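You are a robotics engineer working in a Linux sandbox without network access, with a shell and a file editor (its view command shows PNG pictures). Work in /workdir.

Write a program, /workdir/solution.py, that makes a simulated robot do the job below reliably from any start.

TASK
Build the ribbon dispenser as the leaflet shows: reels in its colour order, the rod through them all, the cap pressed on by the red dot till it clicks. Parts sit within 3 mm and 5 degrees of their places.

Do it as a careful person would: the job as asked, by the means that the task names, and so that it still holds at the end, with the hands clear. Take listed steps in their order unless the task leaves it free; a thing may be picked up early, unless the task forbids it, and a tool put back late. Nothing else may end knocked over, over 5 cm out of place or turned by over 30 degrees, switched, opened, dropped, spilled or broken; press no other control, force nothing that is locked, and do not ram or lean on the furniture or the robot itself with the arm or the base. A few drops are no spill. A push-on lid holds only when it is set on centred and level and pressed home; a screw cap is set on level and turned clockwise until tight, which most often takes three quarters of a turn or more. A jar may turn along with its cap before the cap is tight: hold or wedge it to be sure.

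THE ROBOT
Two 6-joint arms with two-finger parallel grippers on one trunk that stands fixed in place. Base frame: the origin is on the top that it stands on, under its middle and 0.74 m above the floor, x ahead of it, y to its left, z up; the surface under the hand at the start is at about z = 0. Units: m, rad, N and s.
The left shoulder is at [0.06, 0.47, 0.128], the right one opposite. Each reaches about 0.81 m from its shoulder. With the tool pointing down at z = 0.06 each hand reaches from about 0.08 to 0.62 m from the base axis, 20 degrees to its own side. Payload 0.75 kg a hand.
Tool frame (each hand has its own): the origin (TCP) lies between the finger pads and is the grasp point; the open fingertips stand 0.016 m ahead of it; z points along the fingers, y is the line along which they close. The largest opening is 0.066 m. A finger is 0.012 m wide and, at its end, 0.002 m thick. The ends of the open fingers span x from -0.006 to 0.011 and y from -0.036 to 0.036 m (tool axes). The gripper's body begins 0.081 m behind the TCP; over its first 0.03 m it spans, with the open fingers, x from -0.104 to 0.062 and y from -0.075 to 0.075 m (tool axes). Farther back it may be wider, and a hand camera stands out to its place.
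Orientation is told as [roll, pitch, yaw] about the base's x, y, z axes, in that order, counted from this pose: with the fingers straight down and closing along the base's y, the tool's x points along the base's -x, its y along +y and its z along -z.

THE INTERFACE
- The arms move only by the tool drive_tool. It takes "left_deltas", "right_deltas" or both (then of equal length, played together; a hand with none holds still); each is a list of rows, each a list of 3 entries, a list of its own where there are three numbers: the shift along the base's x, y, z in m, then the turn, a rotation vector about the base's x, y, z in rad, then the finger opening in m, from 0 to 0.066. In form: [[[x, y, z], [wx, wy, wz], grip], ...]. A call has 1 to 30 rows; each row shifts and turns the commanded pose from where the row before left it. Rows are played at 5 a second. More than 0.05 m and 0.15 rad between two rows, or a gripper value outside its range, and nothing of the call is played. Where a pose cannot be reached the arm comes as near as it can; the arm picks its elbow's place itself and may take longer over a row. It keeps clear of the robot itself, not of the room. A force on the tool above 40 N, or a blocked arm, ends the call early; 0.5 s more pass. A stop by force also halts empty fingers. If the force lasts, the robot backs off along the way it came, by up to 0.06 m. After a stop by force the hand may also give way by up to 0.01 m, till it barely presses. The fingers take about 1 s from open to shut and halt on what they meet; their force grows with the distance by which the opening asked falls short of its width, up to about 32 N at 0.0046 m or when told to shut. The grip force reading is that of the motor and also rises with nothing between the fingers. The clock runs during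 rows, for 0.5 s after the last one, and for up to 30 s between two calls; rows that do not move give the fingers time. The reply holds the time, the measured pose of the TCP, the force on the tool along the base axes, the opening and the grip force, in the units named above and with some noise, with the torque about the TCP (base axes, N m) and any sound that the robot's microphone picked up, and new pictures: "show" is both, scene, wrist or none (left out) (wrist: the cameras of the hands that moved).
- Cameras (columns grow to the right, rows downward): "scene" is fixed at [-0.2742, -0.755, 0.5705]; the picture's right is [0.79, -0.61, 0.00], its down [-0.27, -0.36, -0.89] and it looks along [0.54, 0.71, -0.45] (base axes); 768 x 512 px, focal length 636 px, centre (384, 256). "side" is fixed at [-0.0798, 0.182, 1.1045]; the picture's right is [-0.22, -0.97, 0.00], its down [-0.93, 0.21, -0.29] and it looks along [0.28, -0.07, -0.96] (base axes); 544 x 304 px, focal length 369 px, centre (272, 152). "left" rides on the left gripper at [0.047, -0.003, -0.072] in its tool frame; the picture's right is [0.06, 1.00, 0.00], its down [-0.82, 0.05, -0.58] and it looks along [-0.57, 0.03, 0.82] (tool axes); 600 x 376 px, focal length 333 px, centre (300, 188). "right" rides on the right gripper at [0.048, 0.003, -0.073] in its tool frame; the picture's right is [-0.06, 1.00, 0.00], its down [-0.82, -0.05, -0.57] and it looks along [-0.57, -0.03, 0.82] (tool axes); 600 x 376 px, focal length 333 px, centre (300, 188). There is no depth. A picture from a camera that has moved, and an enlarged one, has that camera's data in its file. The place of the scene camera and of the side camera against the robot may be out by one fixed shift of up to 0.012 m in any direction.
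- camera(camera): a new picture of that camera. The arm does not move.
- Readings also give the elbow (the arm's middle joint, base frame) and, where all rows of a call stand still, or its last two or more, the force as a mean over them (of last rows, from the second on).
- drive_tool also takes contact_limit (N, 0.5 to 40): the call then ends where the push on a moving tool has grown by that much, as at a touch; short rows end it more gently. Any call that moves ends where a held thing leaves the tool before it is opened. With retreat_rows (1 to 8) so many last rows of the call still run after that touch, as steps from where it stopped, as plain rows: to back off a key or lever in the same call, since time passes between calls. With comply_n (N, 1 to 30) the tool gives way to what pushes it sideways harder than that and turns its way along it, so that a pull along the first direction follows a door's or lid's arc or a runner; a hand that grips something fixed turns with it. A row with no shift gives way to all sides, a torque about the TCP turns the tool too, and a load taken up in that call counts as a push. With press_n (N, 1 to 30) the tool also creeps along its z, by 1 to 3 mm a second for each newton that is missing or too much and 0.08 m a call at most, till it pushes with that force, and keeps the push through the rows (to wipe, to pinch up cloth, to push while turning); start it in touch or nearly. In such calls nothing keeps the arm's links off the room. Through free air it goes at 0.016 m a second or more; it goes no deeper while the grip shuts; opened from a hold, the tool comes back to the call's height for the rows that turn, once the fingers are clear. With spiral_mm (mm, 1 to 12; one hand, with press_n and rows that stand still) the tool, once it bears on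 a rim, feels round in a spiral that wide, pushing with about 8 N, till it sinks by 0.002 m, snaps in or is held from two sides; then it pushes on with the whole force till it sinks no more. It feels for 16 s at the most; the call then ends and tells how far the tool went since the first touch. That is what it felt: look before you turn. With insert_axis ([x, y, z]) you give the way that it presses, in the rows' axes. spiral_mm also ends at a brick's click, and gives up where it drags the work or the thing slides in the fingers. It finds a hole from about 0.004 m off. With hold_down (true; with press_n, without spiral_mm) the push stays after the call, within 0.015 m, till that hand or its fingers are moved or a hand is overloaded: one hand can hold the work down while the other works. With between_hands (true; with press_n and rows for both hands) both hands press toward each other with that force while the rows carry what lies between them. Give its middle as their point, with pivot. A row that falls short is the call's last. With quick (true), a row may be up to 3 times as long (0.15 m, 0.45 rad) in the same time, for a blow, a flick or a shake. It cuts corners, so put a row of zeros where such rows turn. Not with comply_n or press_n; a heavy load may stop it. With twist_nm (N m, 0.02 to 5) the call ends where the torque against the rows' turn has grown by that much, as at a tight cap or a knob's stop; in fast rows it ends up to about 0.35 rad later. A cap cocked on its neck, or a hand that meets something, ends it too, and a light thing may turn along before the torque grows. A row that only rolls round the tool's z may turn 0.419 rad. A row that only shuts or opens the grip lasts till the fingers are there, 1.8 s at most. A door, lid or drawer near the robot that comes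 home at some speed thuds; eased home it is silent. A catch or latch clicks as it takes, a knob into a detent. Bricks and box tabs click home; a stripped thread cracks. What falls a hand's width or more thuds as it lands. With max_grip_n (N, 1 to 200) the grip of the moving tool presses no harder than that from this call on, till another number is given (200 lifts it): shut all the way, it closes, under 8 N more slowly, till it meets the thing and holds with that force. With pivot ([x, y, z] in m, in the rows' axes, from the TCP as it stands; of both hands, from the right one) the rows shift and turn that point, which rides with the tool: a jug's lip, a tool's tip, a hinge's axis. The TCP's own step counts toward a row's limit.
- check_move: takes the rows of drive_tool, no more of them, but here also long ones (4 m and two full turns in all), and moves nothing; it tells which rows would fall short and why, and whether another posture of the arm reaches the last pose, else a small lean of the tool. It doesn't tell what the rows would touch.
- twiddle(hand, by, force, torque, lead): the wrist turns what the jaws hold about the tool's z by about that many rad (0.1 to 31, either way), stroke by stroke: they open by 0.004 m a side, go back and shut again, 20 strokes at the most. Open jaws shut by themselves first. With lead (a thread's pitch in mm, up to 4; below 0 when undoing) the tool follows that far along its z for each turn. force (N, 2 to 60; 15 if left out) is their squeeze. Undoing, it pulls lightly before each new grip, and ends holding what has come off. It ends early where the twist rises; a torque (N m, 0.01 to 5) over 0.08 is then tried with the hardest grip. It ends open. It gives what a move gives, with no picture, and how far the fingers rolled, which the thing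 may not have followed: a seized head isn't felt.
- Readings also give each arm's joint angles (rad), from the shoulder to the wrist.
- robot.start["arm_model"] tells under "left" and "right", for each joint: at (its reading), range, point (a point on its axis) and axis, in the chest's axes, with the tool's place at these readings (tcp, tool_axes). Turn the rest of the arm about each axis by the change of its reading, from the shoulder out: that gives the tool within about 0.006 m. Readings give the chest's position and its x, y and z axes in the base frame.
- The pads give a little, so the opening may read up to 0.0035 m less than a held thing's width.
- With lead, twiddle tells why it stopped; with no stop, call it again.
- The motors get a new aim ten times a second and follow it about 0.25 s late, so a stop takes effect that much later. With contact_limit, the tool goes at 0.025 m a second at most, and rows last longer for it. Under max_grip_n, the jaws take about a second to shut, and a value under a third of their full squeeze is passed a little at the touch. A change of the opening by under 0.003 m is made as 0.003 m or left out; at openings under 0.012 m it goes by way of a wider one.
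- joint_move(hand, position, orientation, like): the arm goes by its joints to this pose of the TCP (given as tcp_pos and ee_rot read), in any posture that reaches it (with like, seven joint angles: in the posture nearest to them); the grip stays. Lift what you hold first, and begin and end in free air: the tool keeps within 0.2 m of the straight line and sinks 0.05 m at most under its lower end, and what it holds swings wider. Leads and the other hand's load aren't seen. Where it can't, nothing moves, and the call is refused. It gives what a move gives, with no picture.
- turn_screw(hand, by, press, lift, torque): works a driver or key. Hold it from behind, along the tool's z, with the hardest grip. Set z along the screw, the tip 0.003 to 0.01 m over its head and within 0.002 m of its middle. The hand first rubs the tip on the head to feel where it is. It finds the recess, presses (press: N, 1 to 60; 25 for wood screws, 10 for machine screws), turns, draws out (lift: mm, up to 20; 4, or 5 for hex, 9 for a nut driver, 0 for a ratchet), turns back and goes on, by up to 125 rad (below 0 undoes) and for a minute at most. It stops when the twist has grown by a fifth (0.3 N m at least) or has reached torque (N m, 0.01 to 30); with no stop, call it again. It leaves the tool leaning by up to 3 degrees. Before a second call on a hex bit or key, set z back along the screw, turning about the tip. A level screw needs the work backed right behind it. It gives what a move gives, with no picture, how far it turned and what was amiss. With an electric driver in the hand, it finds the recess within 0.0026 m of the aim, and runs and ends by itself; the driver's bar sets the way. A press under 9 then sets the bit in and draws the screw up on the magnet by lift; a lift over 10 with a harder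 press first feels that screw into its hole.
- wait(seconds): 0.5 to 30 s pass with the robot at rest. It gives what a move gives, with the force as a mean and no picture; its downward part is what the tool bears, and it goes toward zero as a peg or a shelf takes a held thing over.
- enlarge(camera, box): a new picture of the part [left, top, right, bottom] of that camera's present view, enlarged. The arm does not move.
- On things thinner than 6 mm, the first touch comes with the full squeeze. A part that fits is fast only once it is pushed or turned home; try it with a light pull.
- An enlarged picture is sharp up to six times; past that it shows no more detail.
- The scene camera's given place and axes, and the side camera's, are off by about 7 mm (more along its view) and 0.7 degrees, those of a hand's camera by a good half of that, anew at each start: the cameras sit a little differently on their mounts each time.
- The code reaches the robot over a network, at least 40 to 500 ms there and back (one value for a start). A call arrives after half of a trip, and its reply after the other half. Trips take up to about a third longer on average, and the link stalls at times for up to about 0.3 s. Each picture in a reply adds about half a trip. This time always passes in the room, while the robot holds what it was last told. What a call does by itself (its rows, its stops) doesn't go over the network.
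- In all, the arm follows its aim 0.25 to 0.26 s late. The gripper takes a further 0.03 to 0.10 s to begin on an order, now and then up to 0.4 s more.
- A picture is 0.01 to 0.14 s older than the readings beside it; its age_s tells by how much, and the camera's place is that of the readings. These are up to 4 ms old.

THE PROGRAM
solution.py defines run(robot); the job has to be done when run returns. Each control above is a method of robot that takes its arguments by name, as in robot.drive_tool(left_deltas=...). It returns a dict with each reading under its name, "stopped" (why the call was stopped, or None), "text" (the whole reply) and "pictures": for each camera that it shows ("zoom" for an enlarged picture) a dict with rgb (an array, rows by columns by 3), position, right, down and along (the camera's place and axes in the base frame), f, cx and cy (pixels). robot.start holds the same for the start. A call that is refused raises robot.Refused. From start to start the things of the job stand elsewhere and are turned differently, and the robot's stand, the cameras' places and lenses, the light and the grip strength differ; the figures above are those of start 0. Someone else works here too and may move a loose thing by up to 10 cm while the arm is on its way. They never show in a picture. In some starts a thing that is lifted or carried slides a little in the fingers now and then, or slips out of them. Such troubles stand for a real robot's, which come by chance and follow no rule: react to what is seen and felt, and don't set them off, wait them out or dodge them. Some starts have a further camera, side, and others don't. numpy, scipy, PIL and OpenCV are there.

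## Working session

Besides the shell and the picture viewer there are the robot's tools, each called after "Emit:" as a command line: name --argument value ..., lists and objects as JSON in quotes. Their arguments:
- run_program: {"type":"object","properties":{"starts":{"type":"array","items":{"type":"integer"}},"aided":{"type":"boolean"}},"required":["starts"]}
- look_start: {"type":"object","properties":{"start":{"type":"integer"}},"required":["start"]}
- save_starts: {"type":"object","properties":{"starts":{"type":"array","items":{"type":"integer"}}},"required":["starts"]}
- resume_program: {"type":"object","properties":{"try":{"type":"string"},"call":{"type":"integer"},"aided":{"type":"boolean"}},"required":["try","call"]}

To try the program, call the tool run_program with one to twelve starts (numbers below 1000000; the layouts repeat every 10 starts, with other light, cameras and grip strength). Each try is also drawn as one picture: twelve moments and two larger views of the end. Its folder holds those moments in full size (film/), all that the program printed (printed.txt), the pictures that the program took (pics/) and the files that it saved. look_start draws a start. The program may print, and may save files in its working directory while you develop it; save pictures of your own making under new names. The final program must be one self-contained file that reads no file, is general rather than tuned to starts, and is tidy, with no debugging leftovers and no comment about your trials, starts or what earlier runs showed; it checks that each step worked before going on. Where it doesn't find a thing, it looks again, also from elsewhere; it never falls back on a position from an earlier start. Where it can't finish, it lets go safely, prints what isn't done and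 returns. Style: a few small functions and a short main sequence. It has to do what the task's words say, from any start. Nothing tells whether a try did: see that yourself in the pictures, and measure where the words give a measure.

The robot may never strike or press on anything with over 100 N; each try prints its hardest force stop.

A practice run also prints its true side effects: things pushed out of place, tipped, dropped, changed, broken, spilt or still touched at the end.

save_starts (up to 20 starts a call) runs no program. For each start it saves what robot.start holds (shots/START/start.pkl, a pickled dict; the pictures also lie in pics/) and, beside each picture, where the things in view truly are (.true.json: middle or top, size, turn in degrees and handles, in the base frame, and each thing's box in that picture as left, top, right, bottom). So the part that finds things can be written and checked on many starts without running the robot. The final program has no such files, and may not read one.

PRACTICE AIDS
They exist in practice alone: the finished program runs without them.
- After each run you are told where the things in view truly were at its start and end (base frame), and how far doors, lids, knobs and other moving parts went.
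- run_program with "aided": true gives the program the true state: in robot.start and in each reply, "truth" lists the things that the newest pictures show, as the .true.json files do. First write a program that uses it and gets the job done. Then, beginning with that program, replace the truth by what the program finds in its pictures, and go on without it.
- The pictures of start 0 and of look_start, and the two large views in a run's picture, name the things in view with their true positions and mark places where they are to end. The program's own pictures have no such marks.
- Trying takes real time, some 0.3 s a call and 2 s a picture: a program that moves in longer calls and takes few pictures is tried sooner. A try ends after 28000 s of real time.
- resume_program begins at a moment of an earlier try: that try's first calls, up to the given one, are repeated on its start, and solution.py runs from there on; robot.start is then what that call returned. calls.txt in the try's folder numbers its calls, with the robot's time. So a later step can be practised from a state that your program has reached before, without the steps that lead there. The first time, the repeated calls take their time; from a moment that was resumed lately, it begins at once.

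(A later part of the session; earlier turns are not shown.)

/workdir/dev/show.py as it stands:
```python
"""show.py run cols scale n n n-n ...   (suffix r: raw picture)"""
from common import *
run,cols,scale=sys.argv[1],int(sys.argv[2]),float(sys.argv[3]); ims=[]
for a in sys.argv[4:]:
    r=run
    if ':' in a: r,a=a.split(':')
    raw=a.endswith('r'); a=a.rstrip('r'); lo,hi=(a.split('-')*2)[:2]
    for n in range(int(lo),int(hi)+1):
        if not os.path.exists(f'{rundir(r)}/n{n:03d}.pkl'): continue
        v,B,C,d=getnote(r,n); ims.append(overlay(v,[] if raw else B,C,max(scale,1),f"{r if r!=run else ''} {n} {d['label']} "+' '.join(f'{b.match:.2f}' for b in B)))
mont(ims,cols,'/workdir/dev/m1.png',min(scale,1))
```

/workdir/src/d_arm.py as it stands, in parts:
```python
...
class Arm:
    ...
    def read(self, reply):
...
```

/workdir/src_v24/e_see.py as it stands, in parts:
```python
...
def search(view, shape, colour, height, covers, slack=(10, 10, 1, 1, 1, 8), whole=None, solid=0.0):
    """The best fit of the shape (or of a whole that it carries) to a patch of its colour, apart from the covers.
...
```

View /workdir/dev/m1.png

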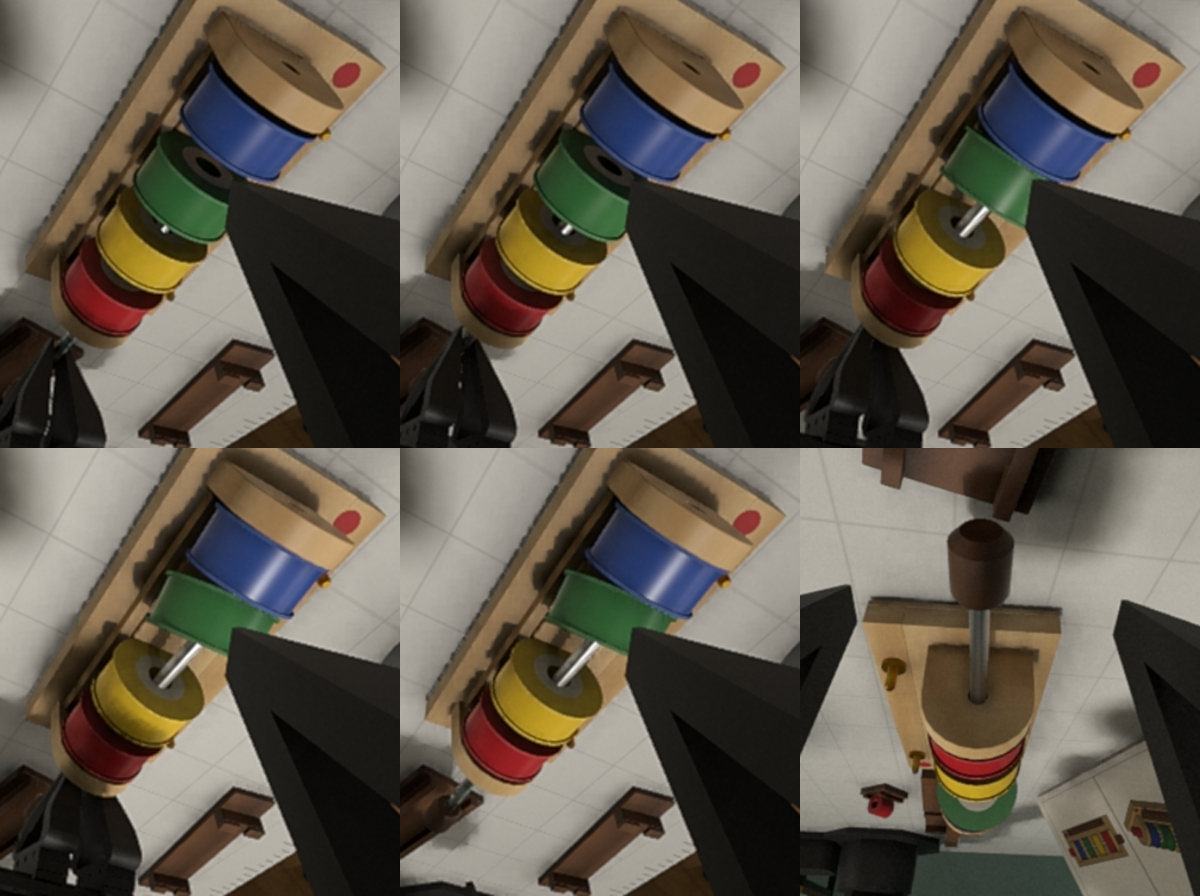

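```bash
cd /workdir; cat > /tmp/rd.py <<'E'
import glob,re,numpy as np,sys
np.set_printoptions(precision=1,suppress=True,linewidth=200)
out=[]
for f in sorted(sum((glob.glob(f'/workdir/runs/{p}_*/log.txt') for p in sys.argv[1:]),[])):
    s=open(f).read()
    if 'STEP 6' not in s or 'STEP 7' not in s: continue
    a=s[s.index('STEP 6'):s.index('STEP 7')]; b=s[s.index('STEP 7'):]
    m=re.search(r'\] rod \[(.*?)\]',b)
    if not m: continue
    last=[l for l in a.splitlines() if ' sight ' in l][-1]
    reels=[float(x) for x in re.findall(r"'REEL ([\d.]+)",last)]
    z=[float(x.split()[2]) for x in re.findall(r'slide [-\d.]+ \[(.*?)\]',a)]
    ent=re.findall(r'enter rod \[(.*?)\]',a)[-1].split()
    ih=re.findall(r'entered rod.*in hand \[(.*?)\]',a)[-1].split()
    v=np.array(m[1].split(),float)
    out.append((v[4],f"{f.split('/')[-2]:15s} rod {v[[1,2,4,5]]} worst reel {min(reels):.2f} zmin {min(z):.1f} zmean {np.mean(z):.1f} enter z {ent[2]} inhand {ih[0]} {ih[2]} {ih[4]}"))
print(len(out))
for o in sorted(out)[:12]: print(o[1])
print(np.percentile([o[0] for o in out],[10,25,50,75,90,100]))
E
python /tmp/rd.py '02[4-9]' '03*' '04*'
```

```text
62
038_start1016   rod [-1.5 -5.5 -3.9  1. ] worst reel 0.38 zmin 0.0 zmean 0.7 enter z -0.8 inhand 50.63 -11.12 -164.2
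029_start106    rod [ 0.4 -6.3 -3.2 -0.4] worst reel 0.41 zmin 0.1 zmean 1.1 enter z -0.15 inhand 49.94 -10.81 -163.94
038_start4319   rod [ 0.4 -3.8 -3.1  0.1] worst reel 0.95 zmin 0.1 zmean 0.6 enter z 0.02 inhand 49.03 -7.96 -164.97
026_start44     rod [-0.2 -3.8 -3.   0.4] worst reel 0.93 zmin -0.8 zmean 0.3 enter z 0.05 inhand 47.35 -8.51 -166.64
038_start713    rod [ 0.5 -3.8 -2.7  0. ] worst reel 0.87 zmin -0.9 zmean 0.0 enter z -0.47 inhand 47.86 -2.91 -168.18
026_start49     rod [-0.4 -3.6 -2.7  0.3] worst reel 0.89 zmin 0.1 zmean 0.8 enter z -0.07 inhand 46.39 -7.1 -164.26
034_start138    rod [ 0.1 -3.6 -2.7  0.1] worst reel 0.81 zmin -0.9 zmean -0.0 enter z -1.22 inhand 50.48 -8.41 -166.6
036_start9      rod [-0.4 -3.6 -2.7  0.2] worst reel 0.84 zmin 0.1 zmean 0.7 enter z -0.32 inhand 47.78 -8.39 -164.38
033_start106    rod [-1.  -3.6 -2.6  0.4] worst reel 0.47 zmin 0.2 zmean 0.7 enter z -0.65 inhand 49.51 -11.25 -165.98
038_start410    rod [-0.3 -3.4 -2.5  0.1] worst reel 0.90 zmin -0.6 zmean 0.3 enter z -1.34 inhand 50.99 -8.24 -164.32
026_start50     rod [ 0.6 -3.5 -2.4 -0.2] worst reel 0.90 zmin 0.4 zmean 0.7 enter z -0.34 inhand 48.83 -7.37 -165.3
026_start51     rod [-0.  -3.2 -2.4  0.1] worst reel 0.90 zmin -0.3 zmean 0.2 enter z -0.76 inhand 45.93 -8.98 -166.69
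[-2.7 -2.4 -2.1 -1.8 -1.4 -0.6]
```

```bash
cd /workdir; grep -E "helper|pick r" runs/038_start1016/log.txt runs/033_start106/log.txt runs/037_start306/log.txt| cut -c1-200; python /tmp/rd.py 037 | grep 306;  python dev/show.py 038_start1016 2 1 96 97 116 117
```

```text
runs/038_start1016/log.txt:[c242 t377 p56] #79 pick red reel [-0.8  4.8  0.9  0.1  1.8 -1. ] z 38.7 ['REEL 0.91/353 [-0.8  4.8  0.9  0.1  1.8 -1. ]']
runs/038_start1016/log.txt:[c269 t420 p60] #92 pick rest ['ROD_REST 0.97/188 [-0.7  1.9 -1.6  0.3 -0.6 -0.7]']
runs/038_start1016/log.txt:[c269 t420 p60] #93 pick rod [-3.4  2.2 -2.3  0.4 -0.7 -0.7] z 22.0 ['ROD 0.99/123 [-2.5 -0.6  0.2  0.1 -0.   0. ]']
runs/038_start1016/log.txt:[c282 t445 p60] helper right 210 [296.7   -9.77 204.74]
runs/038_start1016/log.txt:[c402 t712 p180] helper left 45 [-12.85 225.03 170.99]
runs/033_start106/log.txt:[c202 t368 p43] #72 pick red reel [-0.7  4.6  0.6 -0.1  0.6 -0.6] z 38.9 ['REEL 0.92/354 [-0.7  4.6  0.6 -0.1  0.6 -0.6]']
runs/033_start106/log.txt:[c228 t424 p54] #85 pick rest ['ROD_REST 0.96/189 [-1.   3.8 -1.9  0.8 -0.7 -0.2]']
runs/033_start106/log.txt:[c228 t424 p54] #86 pick rod [-3.8  3.2 -2.7  0.9 -0.7 -0.2] z 21.8 ['ROD 0.97/127 [-2.5 -0.6  0.3  0.1 -0.1 -0. ]']
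runs/033_start106/log.txt:[c239 t448 p55] helper right 210 [294.78  -8.36 204.71]
runs/033_start106/log.txt:[c352 t653 p91] helper left 45 [-10.31 235.44 169.95]
runs/037_start306/log.txt:[c240 t381 p54] #74 pick red reel [-0.6  4.5  1.   0.1  0.6 -0.6] z 38.5 ['REEL 0.97/347 [-0.6  4.5  1.   0.1  0.6 -0.6]']
runs/037_start306/log.txt:[c270 t429 p57] #87 pick rest ['ROD_REST 0.95/182 [-1.3  3.4 -2.2  1.1 -0.5 -0.2]']
runs/037_start306/log.txt:[c270 t429 p57] #88 pick rod [-2.9  2.7 -3.   1.1 -0.5 -0.3] z 22.1 ['ROD 0.99/122 [-1.4 -0.5  0.   0.   0.  -0.1]']
runs/037_start306/log.txt:[c277 t444 p57] helper right 210 [295.11 -12.29 204.7 ]
runs/037_start306/log.txt:[c441 t683 p85] helper left 45 [ -8.59 232.53 170.07]
037_start306    rod [-0.2 -3.2 -2.2  0. ] worst reel 0.48 zmin -0.4 zmean 0.3 enter z -0.51 inhand 49.96 -8.08 -164.79
```

View /workdir/dev/m1.png

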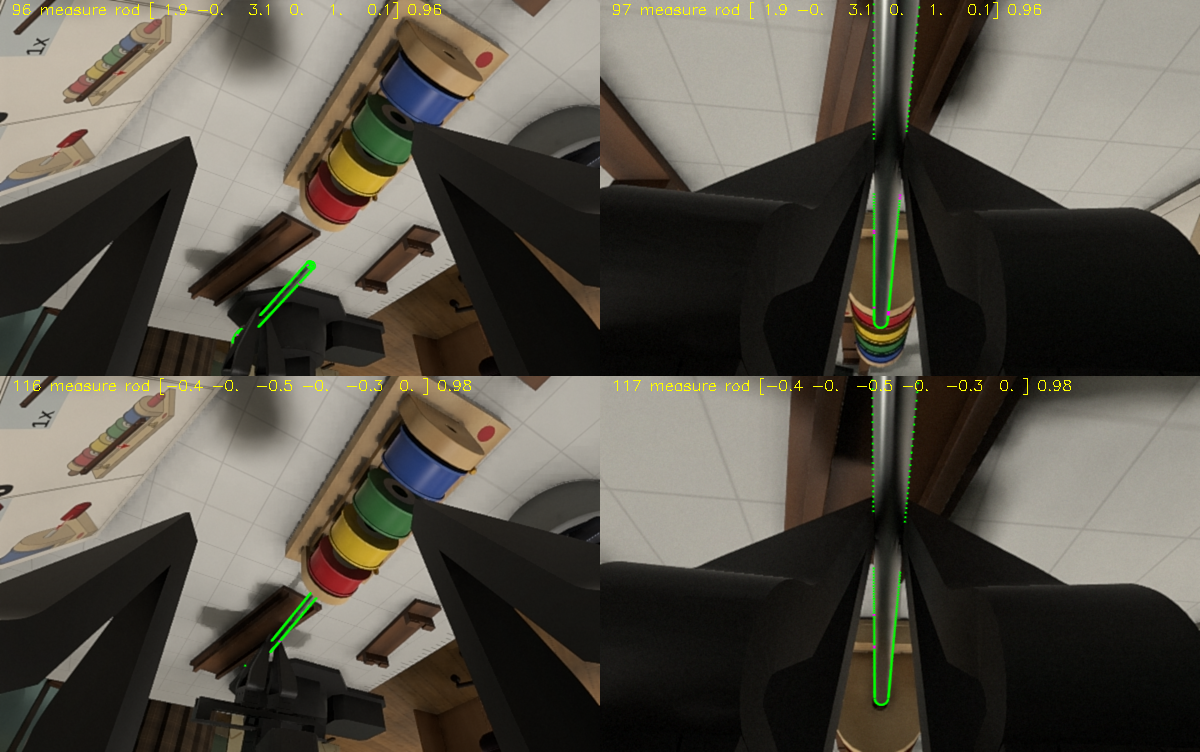

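```bash
cd /workdir; ls; wc -l src/*.py; cat src/a_geom.py src/b_shapes.py src/c_fit.py
```

```text
dev
pics
runs
shots
solution.py
src
src_v14
src_v18
src_v19
src_v20
src_v21
src_v22
src_v23
src_v24
start0
  146 src/a_geom.py
   88 src/b_shapes.py
  150 src/c_fit.py
  152 src/d_arm.py
   82 src/e_see.py
  180 src/f_bench.py
  564 src/g_job.py
 1362 total
import itertools
from contextlib import suppress
from dataclasses import dataclass

import cv2
import numpy as np
from scipy.spatial import ConvexHull
from scipy.spatial.transform import Rotation

X, Y, Z = np.eye(3)
RADIANS = np.r_[1, 1, 1, np.radians([1, 1, 1])]


# ---------------------------------------------------------------- poses (4 x 4, millimetres)

def pose(place=(0, 0, 0), axes=np.eye(3)):
    matrix = np.eye(4)
    matrix[:3, :3], matrix[:3, 3] = axes, place
    return matrix


def shift(x=0.0, y=0.0, z=0.0):
    return pose((x, y, z))


def spin(vector):
    return cv2.Rodrigues(np.asarray(vector, float))[0]


def turn(axis, degrees):
    return pose(axes=spin(np.radians(degrees) * axis))


def inv(matrix):
    return np.linalg.inv(matrix)


def carry(matrix, points):
    return np.asarray(points, float) @ matrix[:3, :3].T + matrix[:3, 3]


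def unit(vector):
    return vector / np.maximum(np.linalg.norm(vector, axis=-1, keepdims=True), 1e-12)


def twist(matrix):
    """A pose as a shift and a rotation vector."""
    return np.r_[matrix[:3, 3], Rotation.from_matrix(matrix[:3, :3]).as_rotvec()]


def untwist(step):
    return pose(step[:3], spin(step[3:]))


def way(start, end):
    """The shift and the rotation vector, both along the robot's axes, that lead from one pose to another."""
    return np.r_[end[:3, 3] - start[:3, 3], Rotation.from_matrix(end[:3, :3] @ start[:3, :3].T).as_rotvec()]


def moved(start, step):
    return pose(start[:3, 3] + step[:3], spin(step[3:]) @ start[:3, :3])


def gap(a, b):
    """The distance and the angle in degrees between two poses."""
    step = twist(inv(a) @ b)
    return np.linalg.norm(step[:3]), np.degrees(np.linalg.norm(step[3:]))


def around(at, xs=(0,), ys=(0,), zs=(0,), pitches=(0,), frame=None):
    """The pose, and a grid of poses round it along the axes of the frame (its own, if none is given)."""
    frame = at if frame is None else frame
    return [at] + [frame @ shift(x, y, z) @ turn(Y, pitch) @ inv(frame) @ at
                   for x, y, z, pitch in itertools.product(xs, ys, zs, pitches)]


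def heading(matrix):
    return np.degrees(np.arctan2(matrix[1, 0], matrix[0, 0]))


# ---------------------------------------------------------------- shapes

class Shape:
    """Convex solids, which hide what is behind them, and points along the edges that pictures show."""

    def __init__(self):
        self.solids, self.corners, self.dots = [], [], np.zeros((0, 14))

    def edge(self, a, b, face, other, smooth=False):
        count = max(1, round(np.linalg.norm(b - a) / 1.5))
        along = a + np.outer((np.arange(count) + 0.5) / count, b - a)
        rest = np.tile(np.r_[unit(b - a), face, other, smooth, np.linalg.norm(b - a) / count], (count, 1))
        self.dots = np.vstack([self.dots, np.hstack([along, rest])])

    def solid(self, points, edges=True, standing=False):
        hull = ConvexHull(points)
        self.solids.append(np.unique(hull.equations.round(6), axis=0))
        self.corners.append(hull.points[hull.vertices])
        for i, j in itertools.product(range(len(hull.simplices)), range(3)):
            face, other = hull.equations[[i, hull.neighbors[i, j]], :3]
            on_ground = standing and min(face[2], other[2]) < -0.99
            if edges and i < hull.neighbors[i, j] and face @ other < 0.9999 and not on_ground:
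                self.edge(*hull.points[np.delete(hull.simplices[i], j)], face, other, face @ other > 0.85)
        return self

    def box(self, xs, ys, zs, standing=True, edges=True):
        return self.solid(np.array(list(itertools.product(xs, ys, zs)), float), edges, standing)

    def lathe(self, centre, axis, profile, standing=False):
        return self.solid(np.vstack([ring(np.add(centre, at * axis), axis, r) for at, r in profile]), True, standing)

    def outline(self, points, face):
        points = np.asarray(points, float)
        for a, b in zip(points, np.roll(points, 1, axis=0)):
            self.edge(a, b, face, face)
        return self

    def add(self, other, at):
        axes = at[:3, :3].T
        for planes in other.solids:
            self.solids.append(np.c_[planes[:, :3] @ axes, planes[:, 3] - planes[:, :3] @ axes @ at[:3, 3]])
        self.corners += [carry(at, corners) for corners in other.corners]
        directions = other.dots[:, 3:12] @ np.kron(np.eye(3), axes)
        self.dots = np.vstack([self.dots, np.c_[carry(at, other.dots[:, :3]), directions, other.dots[:, 12:]]])
        return self


def ring(centre, axis, radius, count=40):
    angles = np.arange(count) * 2 * np.pi / count
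    return centre + radius * (np.outer(np.cos(angles), np.roll(axis, 1)) + np.outer(np.sin(angles), np.roll(axis, 2)))


def hidden(eye, points, bodies):
    """Which of the points lie in or behind one of the bodies, seen from the eye."""
    result = np.zeros(len(points), bool)
    for body in bodies:
        back = inv(body.pose)
        start, ends = carry(back, eye), carry(back, points)
        for planes in body.shape.solids:
            a = planes[:, :3] @ start + planes[:, 3] + 0.05
            b = ends @ planes[:, :3].T + planes[:, 3] + 0.05
            cross = a / np.where(np.abs(a - b) < 1e-9, 1e-9, a - b)
            enter = np.where(a > b, cross, 0).max(axis=1)
            leave = np.where(a <= b, cross, 1).min(axis=1)
            result |= (0 < enter) & (enter < np.minimum(leave, 1))
    return result


# ---------------------------------------------------------------- the kit (x runs along the rod, toward the red dot)

def base_shape():
    shape = Shape().box((-100, 100), (-50, 50), (0, 18)).outline(ring(np.array([89, -35, 18]), Z, 6.35), Z)
    for k in (-1, 1):
        shape.box((-73.35, 73.35), (10 + k * 17.1, 10 + k * 23.9), (18, 25.7))
        shape.outline([(k * x, 10 + y, 18) for x, y in [(73.7, -20.3), (86.3, -20.3), (86.3, 20.3), (73.7, 20.3)]], Z)
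        shape.lathe((k * 65, -39, 18), Z, [(0, 7), (3, 7)], standing=True)
        shape.lathe((k * 65, -39, 18), Z, [(3, 2.95), (14.7, 2.95), (17, 1.85)], standing=True)
    for x in (-39.85, 0, 39.85):
        shape.box((x - 5.55, x + 5.55), (-6.8, 26.8), (18, 28.5))
    return shape


def cheek_shape():
    """The origin is the middle of the hole."""
    arch = [(27.9 * np.cos(a), 27.9 * np.sin(a)) for a in np.linspace(0, np.pi, 13)] + [(-27.9, -31), (27.9, -31)]
    shape = Shape().solid(np.array([(x, y, z) for y, z in arch for x in (-5.95, 5.95)]))
    shape.box((-5.95, 5.95), (-20, 20), (-41, -31), standing=False)
    shape.dots = shape.dots[(np.abs(shape.dots[:, 2] + 31) > 0.1) | (np.abs(shape.dots[:, 1]) > 20.1)]
    return shape.outline(ring(5.95 * X, X, 5), X).outline(ring(-5.95 * X, X, 5), -X)


def reel_shape():
    shape = Shape().lathe((0, 0, 0), X, [(-10.5, 26.2), (10.5, 26.2)])
    for k in (-1, 1):
        shape.lathe((0, 0, 0), X, [(k * 12, 28), (k * 10.5, 28)])
        shape.outline(ring(k * 12 * X, X, 7.55), k * X).outline(ring(k * 12 * X, X, 15), k * X)
    return shape


def rod_shape():
    """The origin is where the shaft leaves the knob."""
    shape = Shape().lathe((0, 0, 0), X, [(0, 3.95), (185, 3.95), (187, 2.2)])
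    return shape.lathe((0, 0, 0), X, [(-26, 7), (-22, 11), (-3, 11), (0, 9)])


def cap_shape():
    return Shape().lathe((0, 0, 0), X, [(-12.5, 11), (8.5, 11), (12.5, 7)]).outline(ring(-12.5 * X, X, 4.5), -X)


def bar_shape():
    shape = Shape().box((-78, 78), (-9, 9), (-6, 6), standing=False)
    for x, k in itertools.product((-65, 65), (-1, 1)):
        shape.outline(ring(np.array([x, 0, 6 * k]), Z, 3.5), k * Z)
    return shape


def board_shape():
    shape = Shape().box((-125, -5), (-40, 40), (0, 18)).box((-5, 125), (-40, 40), (0, 7.8))
    return shape.box((15, 24.5), (-40, 40), (7.8, 18)).box((105.5, 115), (-40, 40), (7.8, 18))


def rod_rest_shape():
    shape = Shape().box((-80, 80), (-20, 20), (0, 6.5))
    for x, k in itertools.product((-55, 55), (-1, 1)):
        shape.box((x - 5, x + 5), (k * 4.8, k * 20), (6.5, 24))
    return shape.box((-60, -50), (-5, 5), (6, 20), edges=False).box((50, 60), (-5, 5), (6, 20), edges=False)


def finger_shape(opening):
    """Both fingers in the tool's frame, as the hand's own camera sees them."""
    shape = Shape()
    for k in (-1, 1):
        def at(x, y, z):
            return np.array([x, k * (opening / 2 + y), z])
        for a, b in [(at(7.4, 0, 16), at(-2.4, 0, 16)), (at(-2.4, 0, 16), at(-20.7, 5.1, -34.2)),
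                     (at(7.4, 1.85, 16), at(13.5, 15.2, -14.1))]:
            shape.edge(a, b, -Z, -Z)
    return shape


def hand_cover(opening):
    """The hand with a margin round it: no edge is looked for behind this."""
    shape = Shape().box((-106, 64), (-77, 77), (-250, -79), edges=False)
    for k in (-1, 1):
        wedge = [(x, y, 17) for x in (-3.5, 8.5) for y in (-1, 3)] + [(x, y, -35) for x in (-22, 19) for y in (4, 26)]
        knuckle = list(itertools.product((-30, 30), (4.5, 70), (-38, -60)))
        for points in (wedge, knuckle):
            shape.solid(np.array(points) * [1, k, 1] + k * opening / 2 * Y, edges=False)
    return shape


BASE, CHEEK, REEL, ROD, CAP, BAR = base_shape(), cheek_shape(), reel_shape(), rod_shape(), cap_shape(), bar_shape()
BOARD, ROD_REST = board_shape(), rod_rest_shape()
PAD = np.linspace([(-2.4, 0, 16), (7.4, 0, 16)], [(-13.7, 0, -15), (13.7, 0, -15)], 12).reshape(-1, 3)


# ---------------------------------------------------------------- fitting shapes to pictures

class Body:
    """A shape at a pose. A fit may move it by about its slack (mm and degrees, own axes), and with its carrier."""

    def __init__(self, shape, at, slack=None, carrier=None):
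        self.shape, self.pose, self.guess, self.slack, self.carrier = shape, at, at, slack, carrier
        self.match, self.seen, self.doubt = 0.0, 0.0, None


class View:
    """A picture and the pose of its camera (x to the right, y down, z ahead)."""

    def __init__(self, picture, at):
        self.pose, self.rgb = at, picture["rgb"]
        self.image = cv2.GaussianBlur(np.sqrt(self.rgb.astype(np.float32) + 4) * 16, (0, 0), 0.8)
        self.f, self.centre = picture["f"], np.array([picture["cx"], picture["cy"]]) - 0.5
        self.size = np.array(self.rgb.shape[1::-1])

    def project(self, points):
        local = carry(inv(self.pose), points)
        return self.f * local[..., :2] / np.maximum(local[..., 2:], 1e-3) + self.centre

    def inside(self, pixels, margin=0):
        return np.all((pixels >= margin) & (pixels <= self.size - 1 - margin), axis=-1)

    def sample(self, pixels, image=None):
        pixels = pixels.astype(np.float32)
        image = self.image if image is None else image
        return cv2.remap(image, pixels[..., 0], pixels[..., 1], cv2.INTER_LINEAR, borderMode=cv2.BORDER_REPLICATE)


def visible_edges(view, body, bodies):
    """The body's edge points that the view shows: their own coordinates, pixel normals and pixel lengths."""
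    dots = body.shape.dots
    to_eye = unit(carry(inv(body.pose), view.pose[:3, 3]) - dots[:, :3])
    front, other = (dots[:, 6:9] * to_eye).sum(1), (dots[:, 9:12] * to_eye).sum(1)
    dots = dots[np.where(dots[:, 12] > 0, front * other < 0, np.maximum(front, other) > 0.03)]
    dots = dots[view.inside(view.project(carry(body.pose, dots[:, :3])), 3)]
    dots = dots[~hidden(view.pose[:3, 3], carry(body.pose, dots[:, :3]), bodies)]
    pixels = view.project(carry(body.pose, dots[:, :3]))
    along = view.project(carry(body.pose, dots[:, :3] + dots[:, 3:6] * dots[:, 13:])) - pixels
    return dots[:, :3], unit(along[:, ::-1] * [1, -1]), np.linalg.norm(along, axis=1)


def edge_candidates(view, pixels, normals, reach):
    """The four strongest colour steps along each normal, as offsets in pixels and strengths."""
    steps = np.arange(-reach - 1, reach + 1.01, 0.5)
    line = pixels[:, None] + steps[None, :, None] * normals[:, None]
    side = normals[:, None, ::-1] * [1, -1]
    colours = sum(view.sample(line + k * side) for k in (-1.5, 0, 1.5)) / 3
    slope = np.linalg.norm(colours[:, 2:] - colours[:, :-2], axis=2)
    before, here, after = slope[:, :-2], slope[:, 1:-1], slope[:, 2:]
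    strength = np.where((here >= before) & (here > after), here, 0)
    offset = steps[2:-2] + 0.25 * (before - after) / np.minimum(before - 2 * here + after, -1e-6)
    best = np.argsort(-strength, axis=1)[:, :4]
    return np.take_along_axis(offset, best, 1), np.take_along_axis(strength, best, 1)


class Trace:
    """The edge points of one body in one view, with the places where the picture may show them."""

    def __init__(self, view, body, bodies, reach):
        self.view, self.body = view, body
        self.points, self.normals, length = visible_edges(view, body, bodies)
        self.share = np.minimum(length / 4, 1)
        if len(self.points):
            self.pixels = view.project(carry(body.pose, self.points))
            self.offsets, strength = edge_candidates(view, self.pixels, self.normals, reach)
            self.trust = np.clip(strength - 1.5, 0, None) ** 2 / (strength ** 2 + 25)

    def misses(self, spread):
        """How far the likeliest colour step lies from each edge point, and how much it counts."""
        moved = ((self.view.project(carry(self.body.pose, self.points)) - self.pixels) * self.normals).sum(1)
        misses = self.offsets - moved[:, None]
        weights = self.trust * np.exp(-0.5 * (misses / spread) ** 2)
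        rows, best = np.arange(len(misses)), weights.argmax(1)
        return misses[rows, best], weights[rows, best]

    def slopes(self, mover):
        """The pixels by which the edge points move along their normals as that body moves."""
        if mover not in (self.body, self.body.carrier):
            return np.zeros((len(self.points), 6))
        world = carry(self.body.pose, self.points)
        local = carry(inv(self.view.pose), world)
        pull = np.c_[self.normals, -(self.normals * local[:, :2]).sum(1) / local[:, 2]] * self.view.f / local[:, 2:]
        pull = pull @ self.view.pose[:3, :3].T @ mover.pose[:3, :3]
        return np.c_[pull, np.cross(carry(inv(mover.pose), world), pull)]


def fit(views, bodies, covers, reaches=(10, 5, 3)):
    """Move the bodies until their edges lie on those in the pictures."""
    stiffness = np.concatenate([body.slack * RADIANS for body in bodies]) ** -2.0
    for reach in reaches:
        traces = [Trace(view, body, [*bodies, *covers], reach) for view in views for body in bodies]
        traces = [trace for trace in traces if len(trace.points)]
        for spread in reach * np.array([0.6, 0.5, 0.4, 0.3, 0.25, 0.25]):
            normal = np.diag(stiffness)
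            right = -stiffness * np.concatenate([twist(inv(body.guess) @ body.pose) for body in bodies])
            for trace in traces:
                misses, weights = trace.misses(spread)
                slopes = np.hstack([trace.slopes(body) for body in bodies])
                weighted = slopes.T * weights * trace.share / spread ** 2
                normal, right = normal + weighted @ slopes, right + weighted @ misses
            for body, step in zip(bodies, np.linalg.solve(normal, right).reshape(-1, 6)):
                motion = body.pose @ untwist(step) @ inv(body.pose)
                body.pose = motion @ body.pose
                for load in (other for other in bodies if other.carrier is body):
                    load.pose, load.guess = motion @ load.pose, motion @ load.guess
    for body, doubt in zip(bodies, np.sqrt(np.diag(np.linalg.inv(normal))).reshape(-1, 6)):
        own = [trace for trace in traces if trace.body is body]
        body.doubt, body.seen = doubt, sum(trace.share.sum() for trace in own)
        body.match = sum(trace.share @ np.minimum(3 * trace.misses(1.0)[1], 1) for trace in own) / max(body.seen, 1)


def fitted(views, shape, guess, covers, slack, reaches=(10, 5, 3)):
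    body = Body(shape, guess, slack)
    fit(views, [body], covers, reaches)
    return body


def merit(body):
    return body.match * body.seen ** 0.25


def best_fit(views, shape, guesses, covers, slack, good=0.9):
    """Fit from the first guess and, unless that fits well, from the others: one of those must do clearly better."""
    body = fitted(views, shape, guesses[0], covers, slack)
    if body.match > good:
        return body
    rival = max((fitted(views, shape, guess, covers, slack) for guess in guesses[1:]), key=merit)
    return rival if merit(rival) > 1.05 * merit(body) and rival.match > body.match else body


def apart(body, covers):
    return all(gap(body.pose, cover.pose)[0] > 20 for cover in covers)


def scatter_fit(view, shape, at, covers, spread):
    """Fit a thing that may have tumbled by about this much, from ever closer scatters round the best fit so far."""
    middle, random = pose(shape.dots[:, :3].mean(axis=0)), np.random.default_rng(0)
    body = Body(shape, at)
    for share in (1, 1, 0.5, 0.25):
        steps = random.normal(size=(50, 6)) * share * RADIANS * spread
        rivals = [fitted([view], shape, body.pose @ middle @ untwist(step) @ inv(middle), covers,
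                         0.5 + np.divide(spread, 2), (16, 10, 5, 3)) for step in steps]
        body = max([body, *(rival for rival in rivals if apart(rival, covers))], key=merit)
    return body
```

```bash
cd /workdir; cat src/d_arm.py src/e_see.py
```

```text
# ---------------------------------------------------------------- the arms

OPEN = 66.0
JOINTS = [0, 1, 3, 4, 5, 6]
BENT = np.array([-np.inf, -np.inf, 0.45, -np.inf, -np.inf, -np.inf])
CAMERA_MOUNT = {"left": untwist(np.array([47.6, -3.0, -73.3, -0.490, -0.461, 1.459])),
                "right": untwist(np.array([47.5, 2.9, -74.0, -0.469, -0.498, 1.574]))}


class Trouble(Exception):
    """A step did not work."""


class Arm:
    """One arm. Its poses are true ones: the readings with the errors of the joints and the tool taken out."""

    def __init__(self, robot, side):
        self.robot, self.side = robot, side
        model, chest = robot.start["arm_model"][side], 1000 * np.array(robot.start["chest position"])
        self.pivots, self.axes = 1000 * np.array(model["point"])[JOINTS] + chest, unit(np.array(model["axis"])[JOINTS])
        self.zero, self.limits = np.array(model["at"])[JOINTS], np.array(model["range"])[JOINTS]
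        self.home = pose(1000 * np.array(model["tcp"]) + chest,
                         Rotation.from_matrix(np.transpose(model["tool_axes"])).as_matrix())
        self.errors, self.sag = np.zeros(12), np.zeros(6)
        self.grip, self.eye, self.mounted, self.clicked = OPEN, CAMERA_MOUNT[side], False, False
        self.read(robot.start)
        self.aim = self.joints

    def chain(self, joints):
        """The tool's pose at these joint angles, and how it moves with each of them."""
        frame, pivots, axes = np.eye(4), [], []
        for pivot, axis, angle in zip(self.pivots, self.axes, joints - self.zero):
            pivots.append(carry(frame, pivot))
            axes.append(frame[:3, :3] @ axis)
            frame = frame @ pose(pivot, spin(angle * axis)) @ pose(-pivot)
        tool = frame @ self.home
        return tool, np.vstack([np.cross(axes, tool[:3, 3] - pivots).T, np.transpose(axes)])

    def solve(self, goal, joints):
        joints = np.maximum(joints, BENT)
        for _ in range(20):
            tool, slopes = self.chain(joints)
            step = np.linalg.solve(slopes, way(tool, goal))
            joints = joints + step / max(1, np.abs(step).max() / 0.3)
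            if np.abs(step).max() < 1e-4:
                return joints
        raise Trouble(f"the {self.side} arm does not reach far enough")

    def read(self, reply):
        axes = Rotation.from_euler("xyz", reply[f"{self.side}_ee_rot"]).as_matrix() @ np.diag([-1, 1, -1])
        told = pose(1000 * np.array(reply[f"{self.side}_tcp_pos"]), axes)
        self.joints = np.array(reply[f"{self.side}_joint angles"])[JOINTS]
        with suppress(Trouble):
            self.joints = self.solve(told, self.joints)
        self.opening, self.force = 1000 * reply[f"{self.side}_opening"], np.array(reply[f"{self.side}_force"])
        self.clicked |= any(sound in str(reply.get("heard")) for sound in ("snap", "click"))

    def tool(self, joints):
        return self.chain(joints + self.errors[:6])[0] @ untwist(self.errors[6:])

    @property
    def at(self):
        return self.tool(self.joints)

    def path(self, goals, pace=25):
        """The joint readings, row by row, along straight lines through these poses."""
        start, path = self.at, [self.joints]
        for goal in goals:
            step = way(start, goal)
            count = int(max(np.linalg.norm(step[:3]), 250 * np.linalg.norm(step[3:])) / pace) + 1
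            for share in np.arange(1, count + 1) / count:
                tool = moved(start, share * step) @ inv(untwist(self.errors[6:]))
                path.append(self.solve(tool, path[-1] + self.errors[:6]) - self.errors[:6])
            start = goal
        if np.any(path[1:] < self.limits[:, 0] + 0.02) or np.any(path[1:] > self.limits[:, 1] - 0.02):
            raise Trouble(f"a joint of the {self.side} arm is at its end")

    def rows(self, aims, whole=False):
        tools, rows = [self.chain(aim)[0] for aim in (self.aim, *aims)], []
        for start, end in zip(tools, tools[1:]):
            step = way(start, end) * [0.001, 0.001, 0.001, 1, 1, 1]
            count = 1 if whole else int(max(np.linalg.norm(step[:3]) / 0.049, np.linalg.norm(step[3:]) / 0.149)) + 1
            rows += [[(step[:3] / count).tolist(), (step[3:] / count).tolist(), self.grip / 1000]] * count
        return rows

    def reaches(self, *goals):
        try:
            rows = self.rows([self.path(goals[:count + 1])[-1] + self.sag for count in range(len(goals))], whole=True)
            text = self.robot.check_move(**{f"{self.side}_deltas": rows})["text"]
        except (Trouble, self.robot.Refused):
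            return False
        if "would fall short" in text: say("   unreachable", text[:300].replace("\n", " "))
        return "would fall short" not in text

    def dead_band(self, at):
        """By how much each joint's aim must lead to beat its friction, which grows with the shoulder's load."""
        reach = np.linalg.norm((carry(at, -200 * Z) - self.pivots[0])[:2])
        return np.array([2.1, np.interp(reach, (200, 400), (12.3, 17.8)), 6.4, 0.9, 2.7, 0.9]) / 1000

    def move(self, *goals, pace=25, free=True):
        """Go through the poses. In free air, what is left of the way goes into the sag."""
        path = self.path(goals, pace)
        steps = np.diff(path, axis=0)
        senses = np.sign(steps) * (np.abs(steps) > 0.0005)
        leads = senses * self.dead_band(goals[-1])
        aims = [path[0] + leads[0], *(path[1:] + leads)]
        play({self: np.array([*aims, aims[-1], aims[-1], path[-1]]) + self.sag})
        if free:
            miss = np.clip((path[-1] - self.joints) * np.abs(senses[-1]), -0.025, 0.025)
            self.sag = self.sag + (0.8 if np.abs(path[-1] - path[0]).max() > 0.1 else 0.5) * miss

    def settle(self, *goals, within=1.2, pace=25):
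        """Go through the poses and end close to the last one, unless something is in the way."""
        sag = self.sag
        self.move(*goals, pace=pace)
        for _ in range(7):
            distance, angle = gap(self.at, goals[-1])
            if self.force[2] > 16 and distance > 2:
                self.sag = sag
                raise Trouble(f"the {self.side} hand met something")
            if max(distance, 2 * angle) < within:
                break
            self.move(goals[-1])

    def relax(self):
        play({self: [self.joints + self.sag] * 3})

    def fingers(self, opening):
        self.grip = opening
        play({self: [self.aim] * 3})

    def look(self):
        return View(self.robot.camera(camera=self.side)["pictures"][self.side], self.at @ self.eye)


def play(plans):
    """Move the arms together through their joint aims."""
    robot, rows = next(iter(plans)).robot, {arm: arm.rows(aims) for arm, aims in plans.items()}
    for first in range(0, max(map(len, rows.values())), 30):
        try:
            reply = robot.drive_tool(**{f"{arm.side}_deltas": rows[arm][first:first + 30] for arm in plans})
        except robot.Refused as refusal:
            raise Trouble(f"a move was refused: {refusal}") from refusal
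        cut_short = reply["stopped"] or "out of reach" in reply["text"]
        for arm, aims in plans.items():
            arm.read(reply)
            arm.aim = arm.joints + arm.sag if cut_short else aims[-1]
        if cut_short:
            raise Trouble(f"a move was cut short: {reply['stopped'] or 'out of reach'}")


# ---------------------------------------------------------------- finding things by colour and outline

HUES = {"red": (-2, 10, 0.35), "dark": (19, 10.5, 0.13), "pale": (34.5, 6.5, 0.18),
        "yellow": (48, 8, 0.35), "green": (128, 25, 0.2), "blue": (223, 15, 0.3)}
TABLE = np.mgrid[-90:430:5, -520:520:5, :1].reshape(3, -1).T


def colour_mask(view, colour):
    """Where the picture has this colour, with the pale table top taken as white."""
    image = cv2.GaussianBlur(view.rgb.astype(np.float32), (0, 0), 1) + 1
    low, high = image.min(axis=2), image.max(axis=2)
    white = np.median(image[(low > 0.6 * high) & (low >= 0.75 * np.percentile(low, 97))], axis=0)
    hue, saturation, value = cv2.split(cv2.cvtColor(image / white, cv2.COLOR_RGB2HSV))
    middle, width, least = HUES[colour]
    return (np.abs((hue - middle + 180) % 360 - 180) < width) & (saturation > least) & (value > 0.08)


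def silhouette(view, bodies):
    mask = np.zeros(view.rgb.shape[:2], np.uint8)
    for body in bodies:
        for corners in body.shape.corners:
            pixels = view.project(carry(body.pose, corners))
            if np.abs(pixels).max() < 1e5:
                cv2.fillConvexPoly(mask, cv2.convexHull(pixels.round().astype(np.int32)), 1)
    return mask > 0


def colour_evidence(view, colour, covers):
    """+1 where the picture has the colour, -1 where it has not, 0 behind the covers and on its rim."""
    evidence = np.where(colour_mask(view, colour), 1, -1) * ~silhouette(view, covers)
    evidence[[0, -1]] = evidence[:, [0, -1]] = 0
    return evidence.astype(np.float32)


def probes(shape):
    """Points just inside a shape, and points on a wider outline round it."""
    dots = shape.dots[np.linspace(0, len(shape.dots) - 1, 90).astype(int)]
    inner = dots[:, :3] - 2.5 * unit(dots[:, 6:9] + dots[:, 9:12])
    low, high = dots[:, :3].min(axis=0), dots[:, :3].max(axis=0)
    return inner, (dots[:, :3] + 12 * (2 * dots[:, :3] - low - high) / (high - low) * [1, 1, 0.3])[::2]


def colour_guesses(view, shape, evidence, lie):
    """The poses, lying so on the table, at which the shape covers a patch of the colour best: some for each patch."""
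    inner, outer = (carry(lie, points) for points in probes(shape))
    patches = cv2.connectedComponents((cv2.dilate(evidence, np.ones((7, 7))) > 0).astype(np.uint8))[1]
    places = TABLE[view.inside(view.project(TABLE + inner.mean(axis=0) * Z))]
    labels = patches[tuple(view.project(places + inner.mean(axis=0) * Z).astype(int).T[::-1])]
    places, labels = places[labels > 0], labels[labels > 0]
    turns = [turn(Z, yaw) @ shift(*-inner.mean(axis=0)[:2]) for yaw in range(0, 360, 10)] if len(places) else []

    def backing(points):
        return view.sample(view.project(places[:, None] + points), evidence).mean(axis=1)

    scores = np.array([backing(carry(turned, inner)) - 0.5 * backing(carry(turned, outer)) for turned in turns])
    guesses = []
    for label in sorted(set(labels), key=lambda label: -scores[:, labels == label].max())[:4]:
        own, ranked = [], np.where(labels == label, scores, 0)
        for i, j in zip(*np.unravel_index(np.argsort(-ranked, axis=None)[:300], ranked.shape)):
            guess = pose(places[j]) @ turns[i] @ lie
            if ranked[i, j] > 0.4 and len(own) < 8 and all(np.any(np.greater(gap(guess, g), (16, 15))) for g in own):
                own.append(guess)
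        guesses += own
    return guesses


def search(view, shape, colour, height, covers, slack=(10, 10, 1, 1, 1, 8), whole=None, solid=0.0):
    """The best fit of the shape (or of a whole that it carries) to a patch of its colour, apart from the covers.
    The colour has to fill the share `solid` of it, which tells a thing from its drawing."""
    evidence, steps = colour_evidence(view, colour, covers), (-12, -6, 0, 6, 12)

    def likely(body):
        inside = evidence[silhouette(view, [body])]
        return (inside > 0).sum() >= solid * (inside != 0).sum() and apart(body, covers)

    rough = [fitted([view], whole or shape, guess, covers, slack, (16, 10, 5, 3))
             for guess in colour_guesses(view, shape, evidence, shift(z=height))]
    fine = [best_fit([view], body.shape, around(body.pose, steps, steps), covers, slack, good=0.95)
            for body in sorted(filter(likely, rough), key=merit)[-2:]]
    return max(filter(likely, fine), key=merit, default=None)
```

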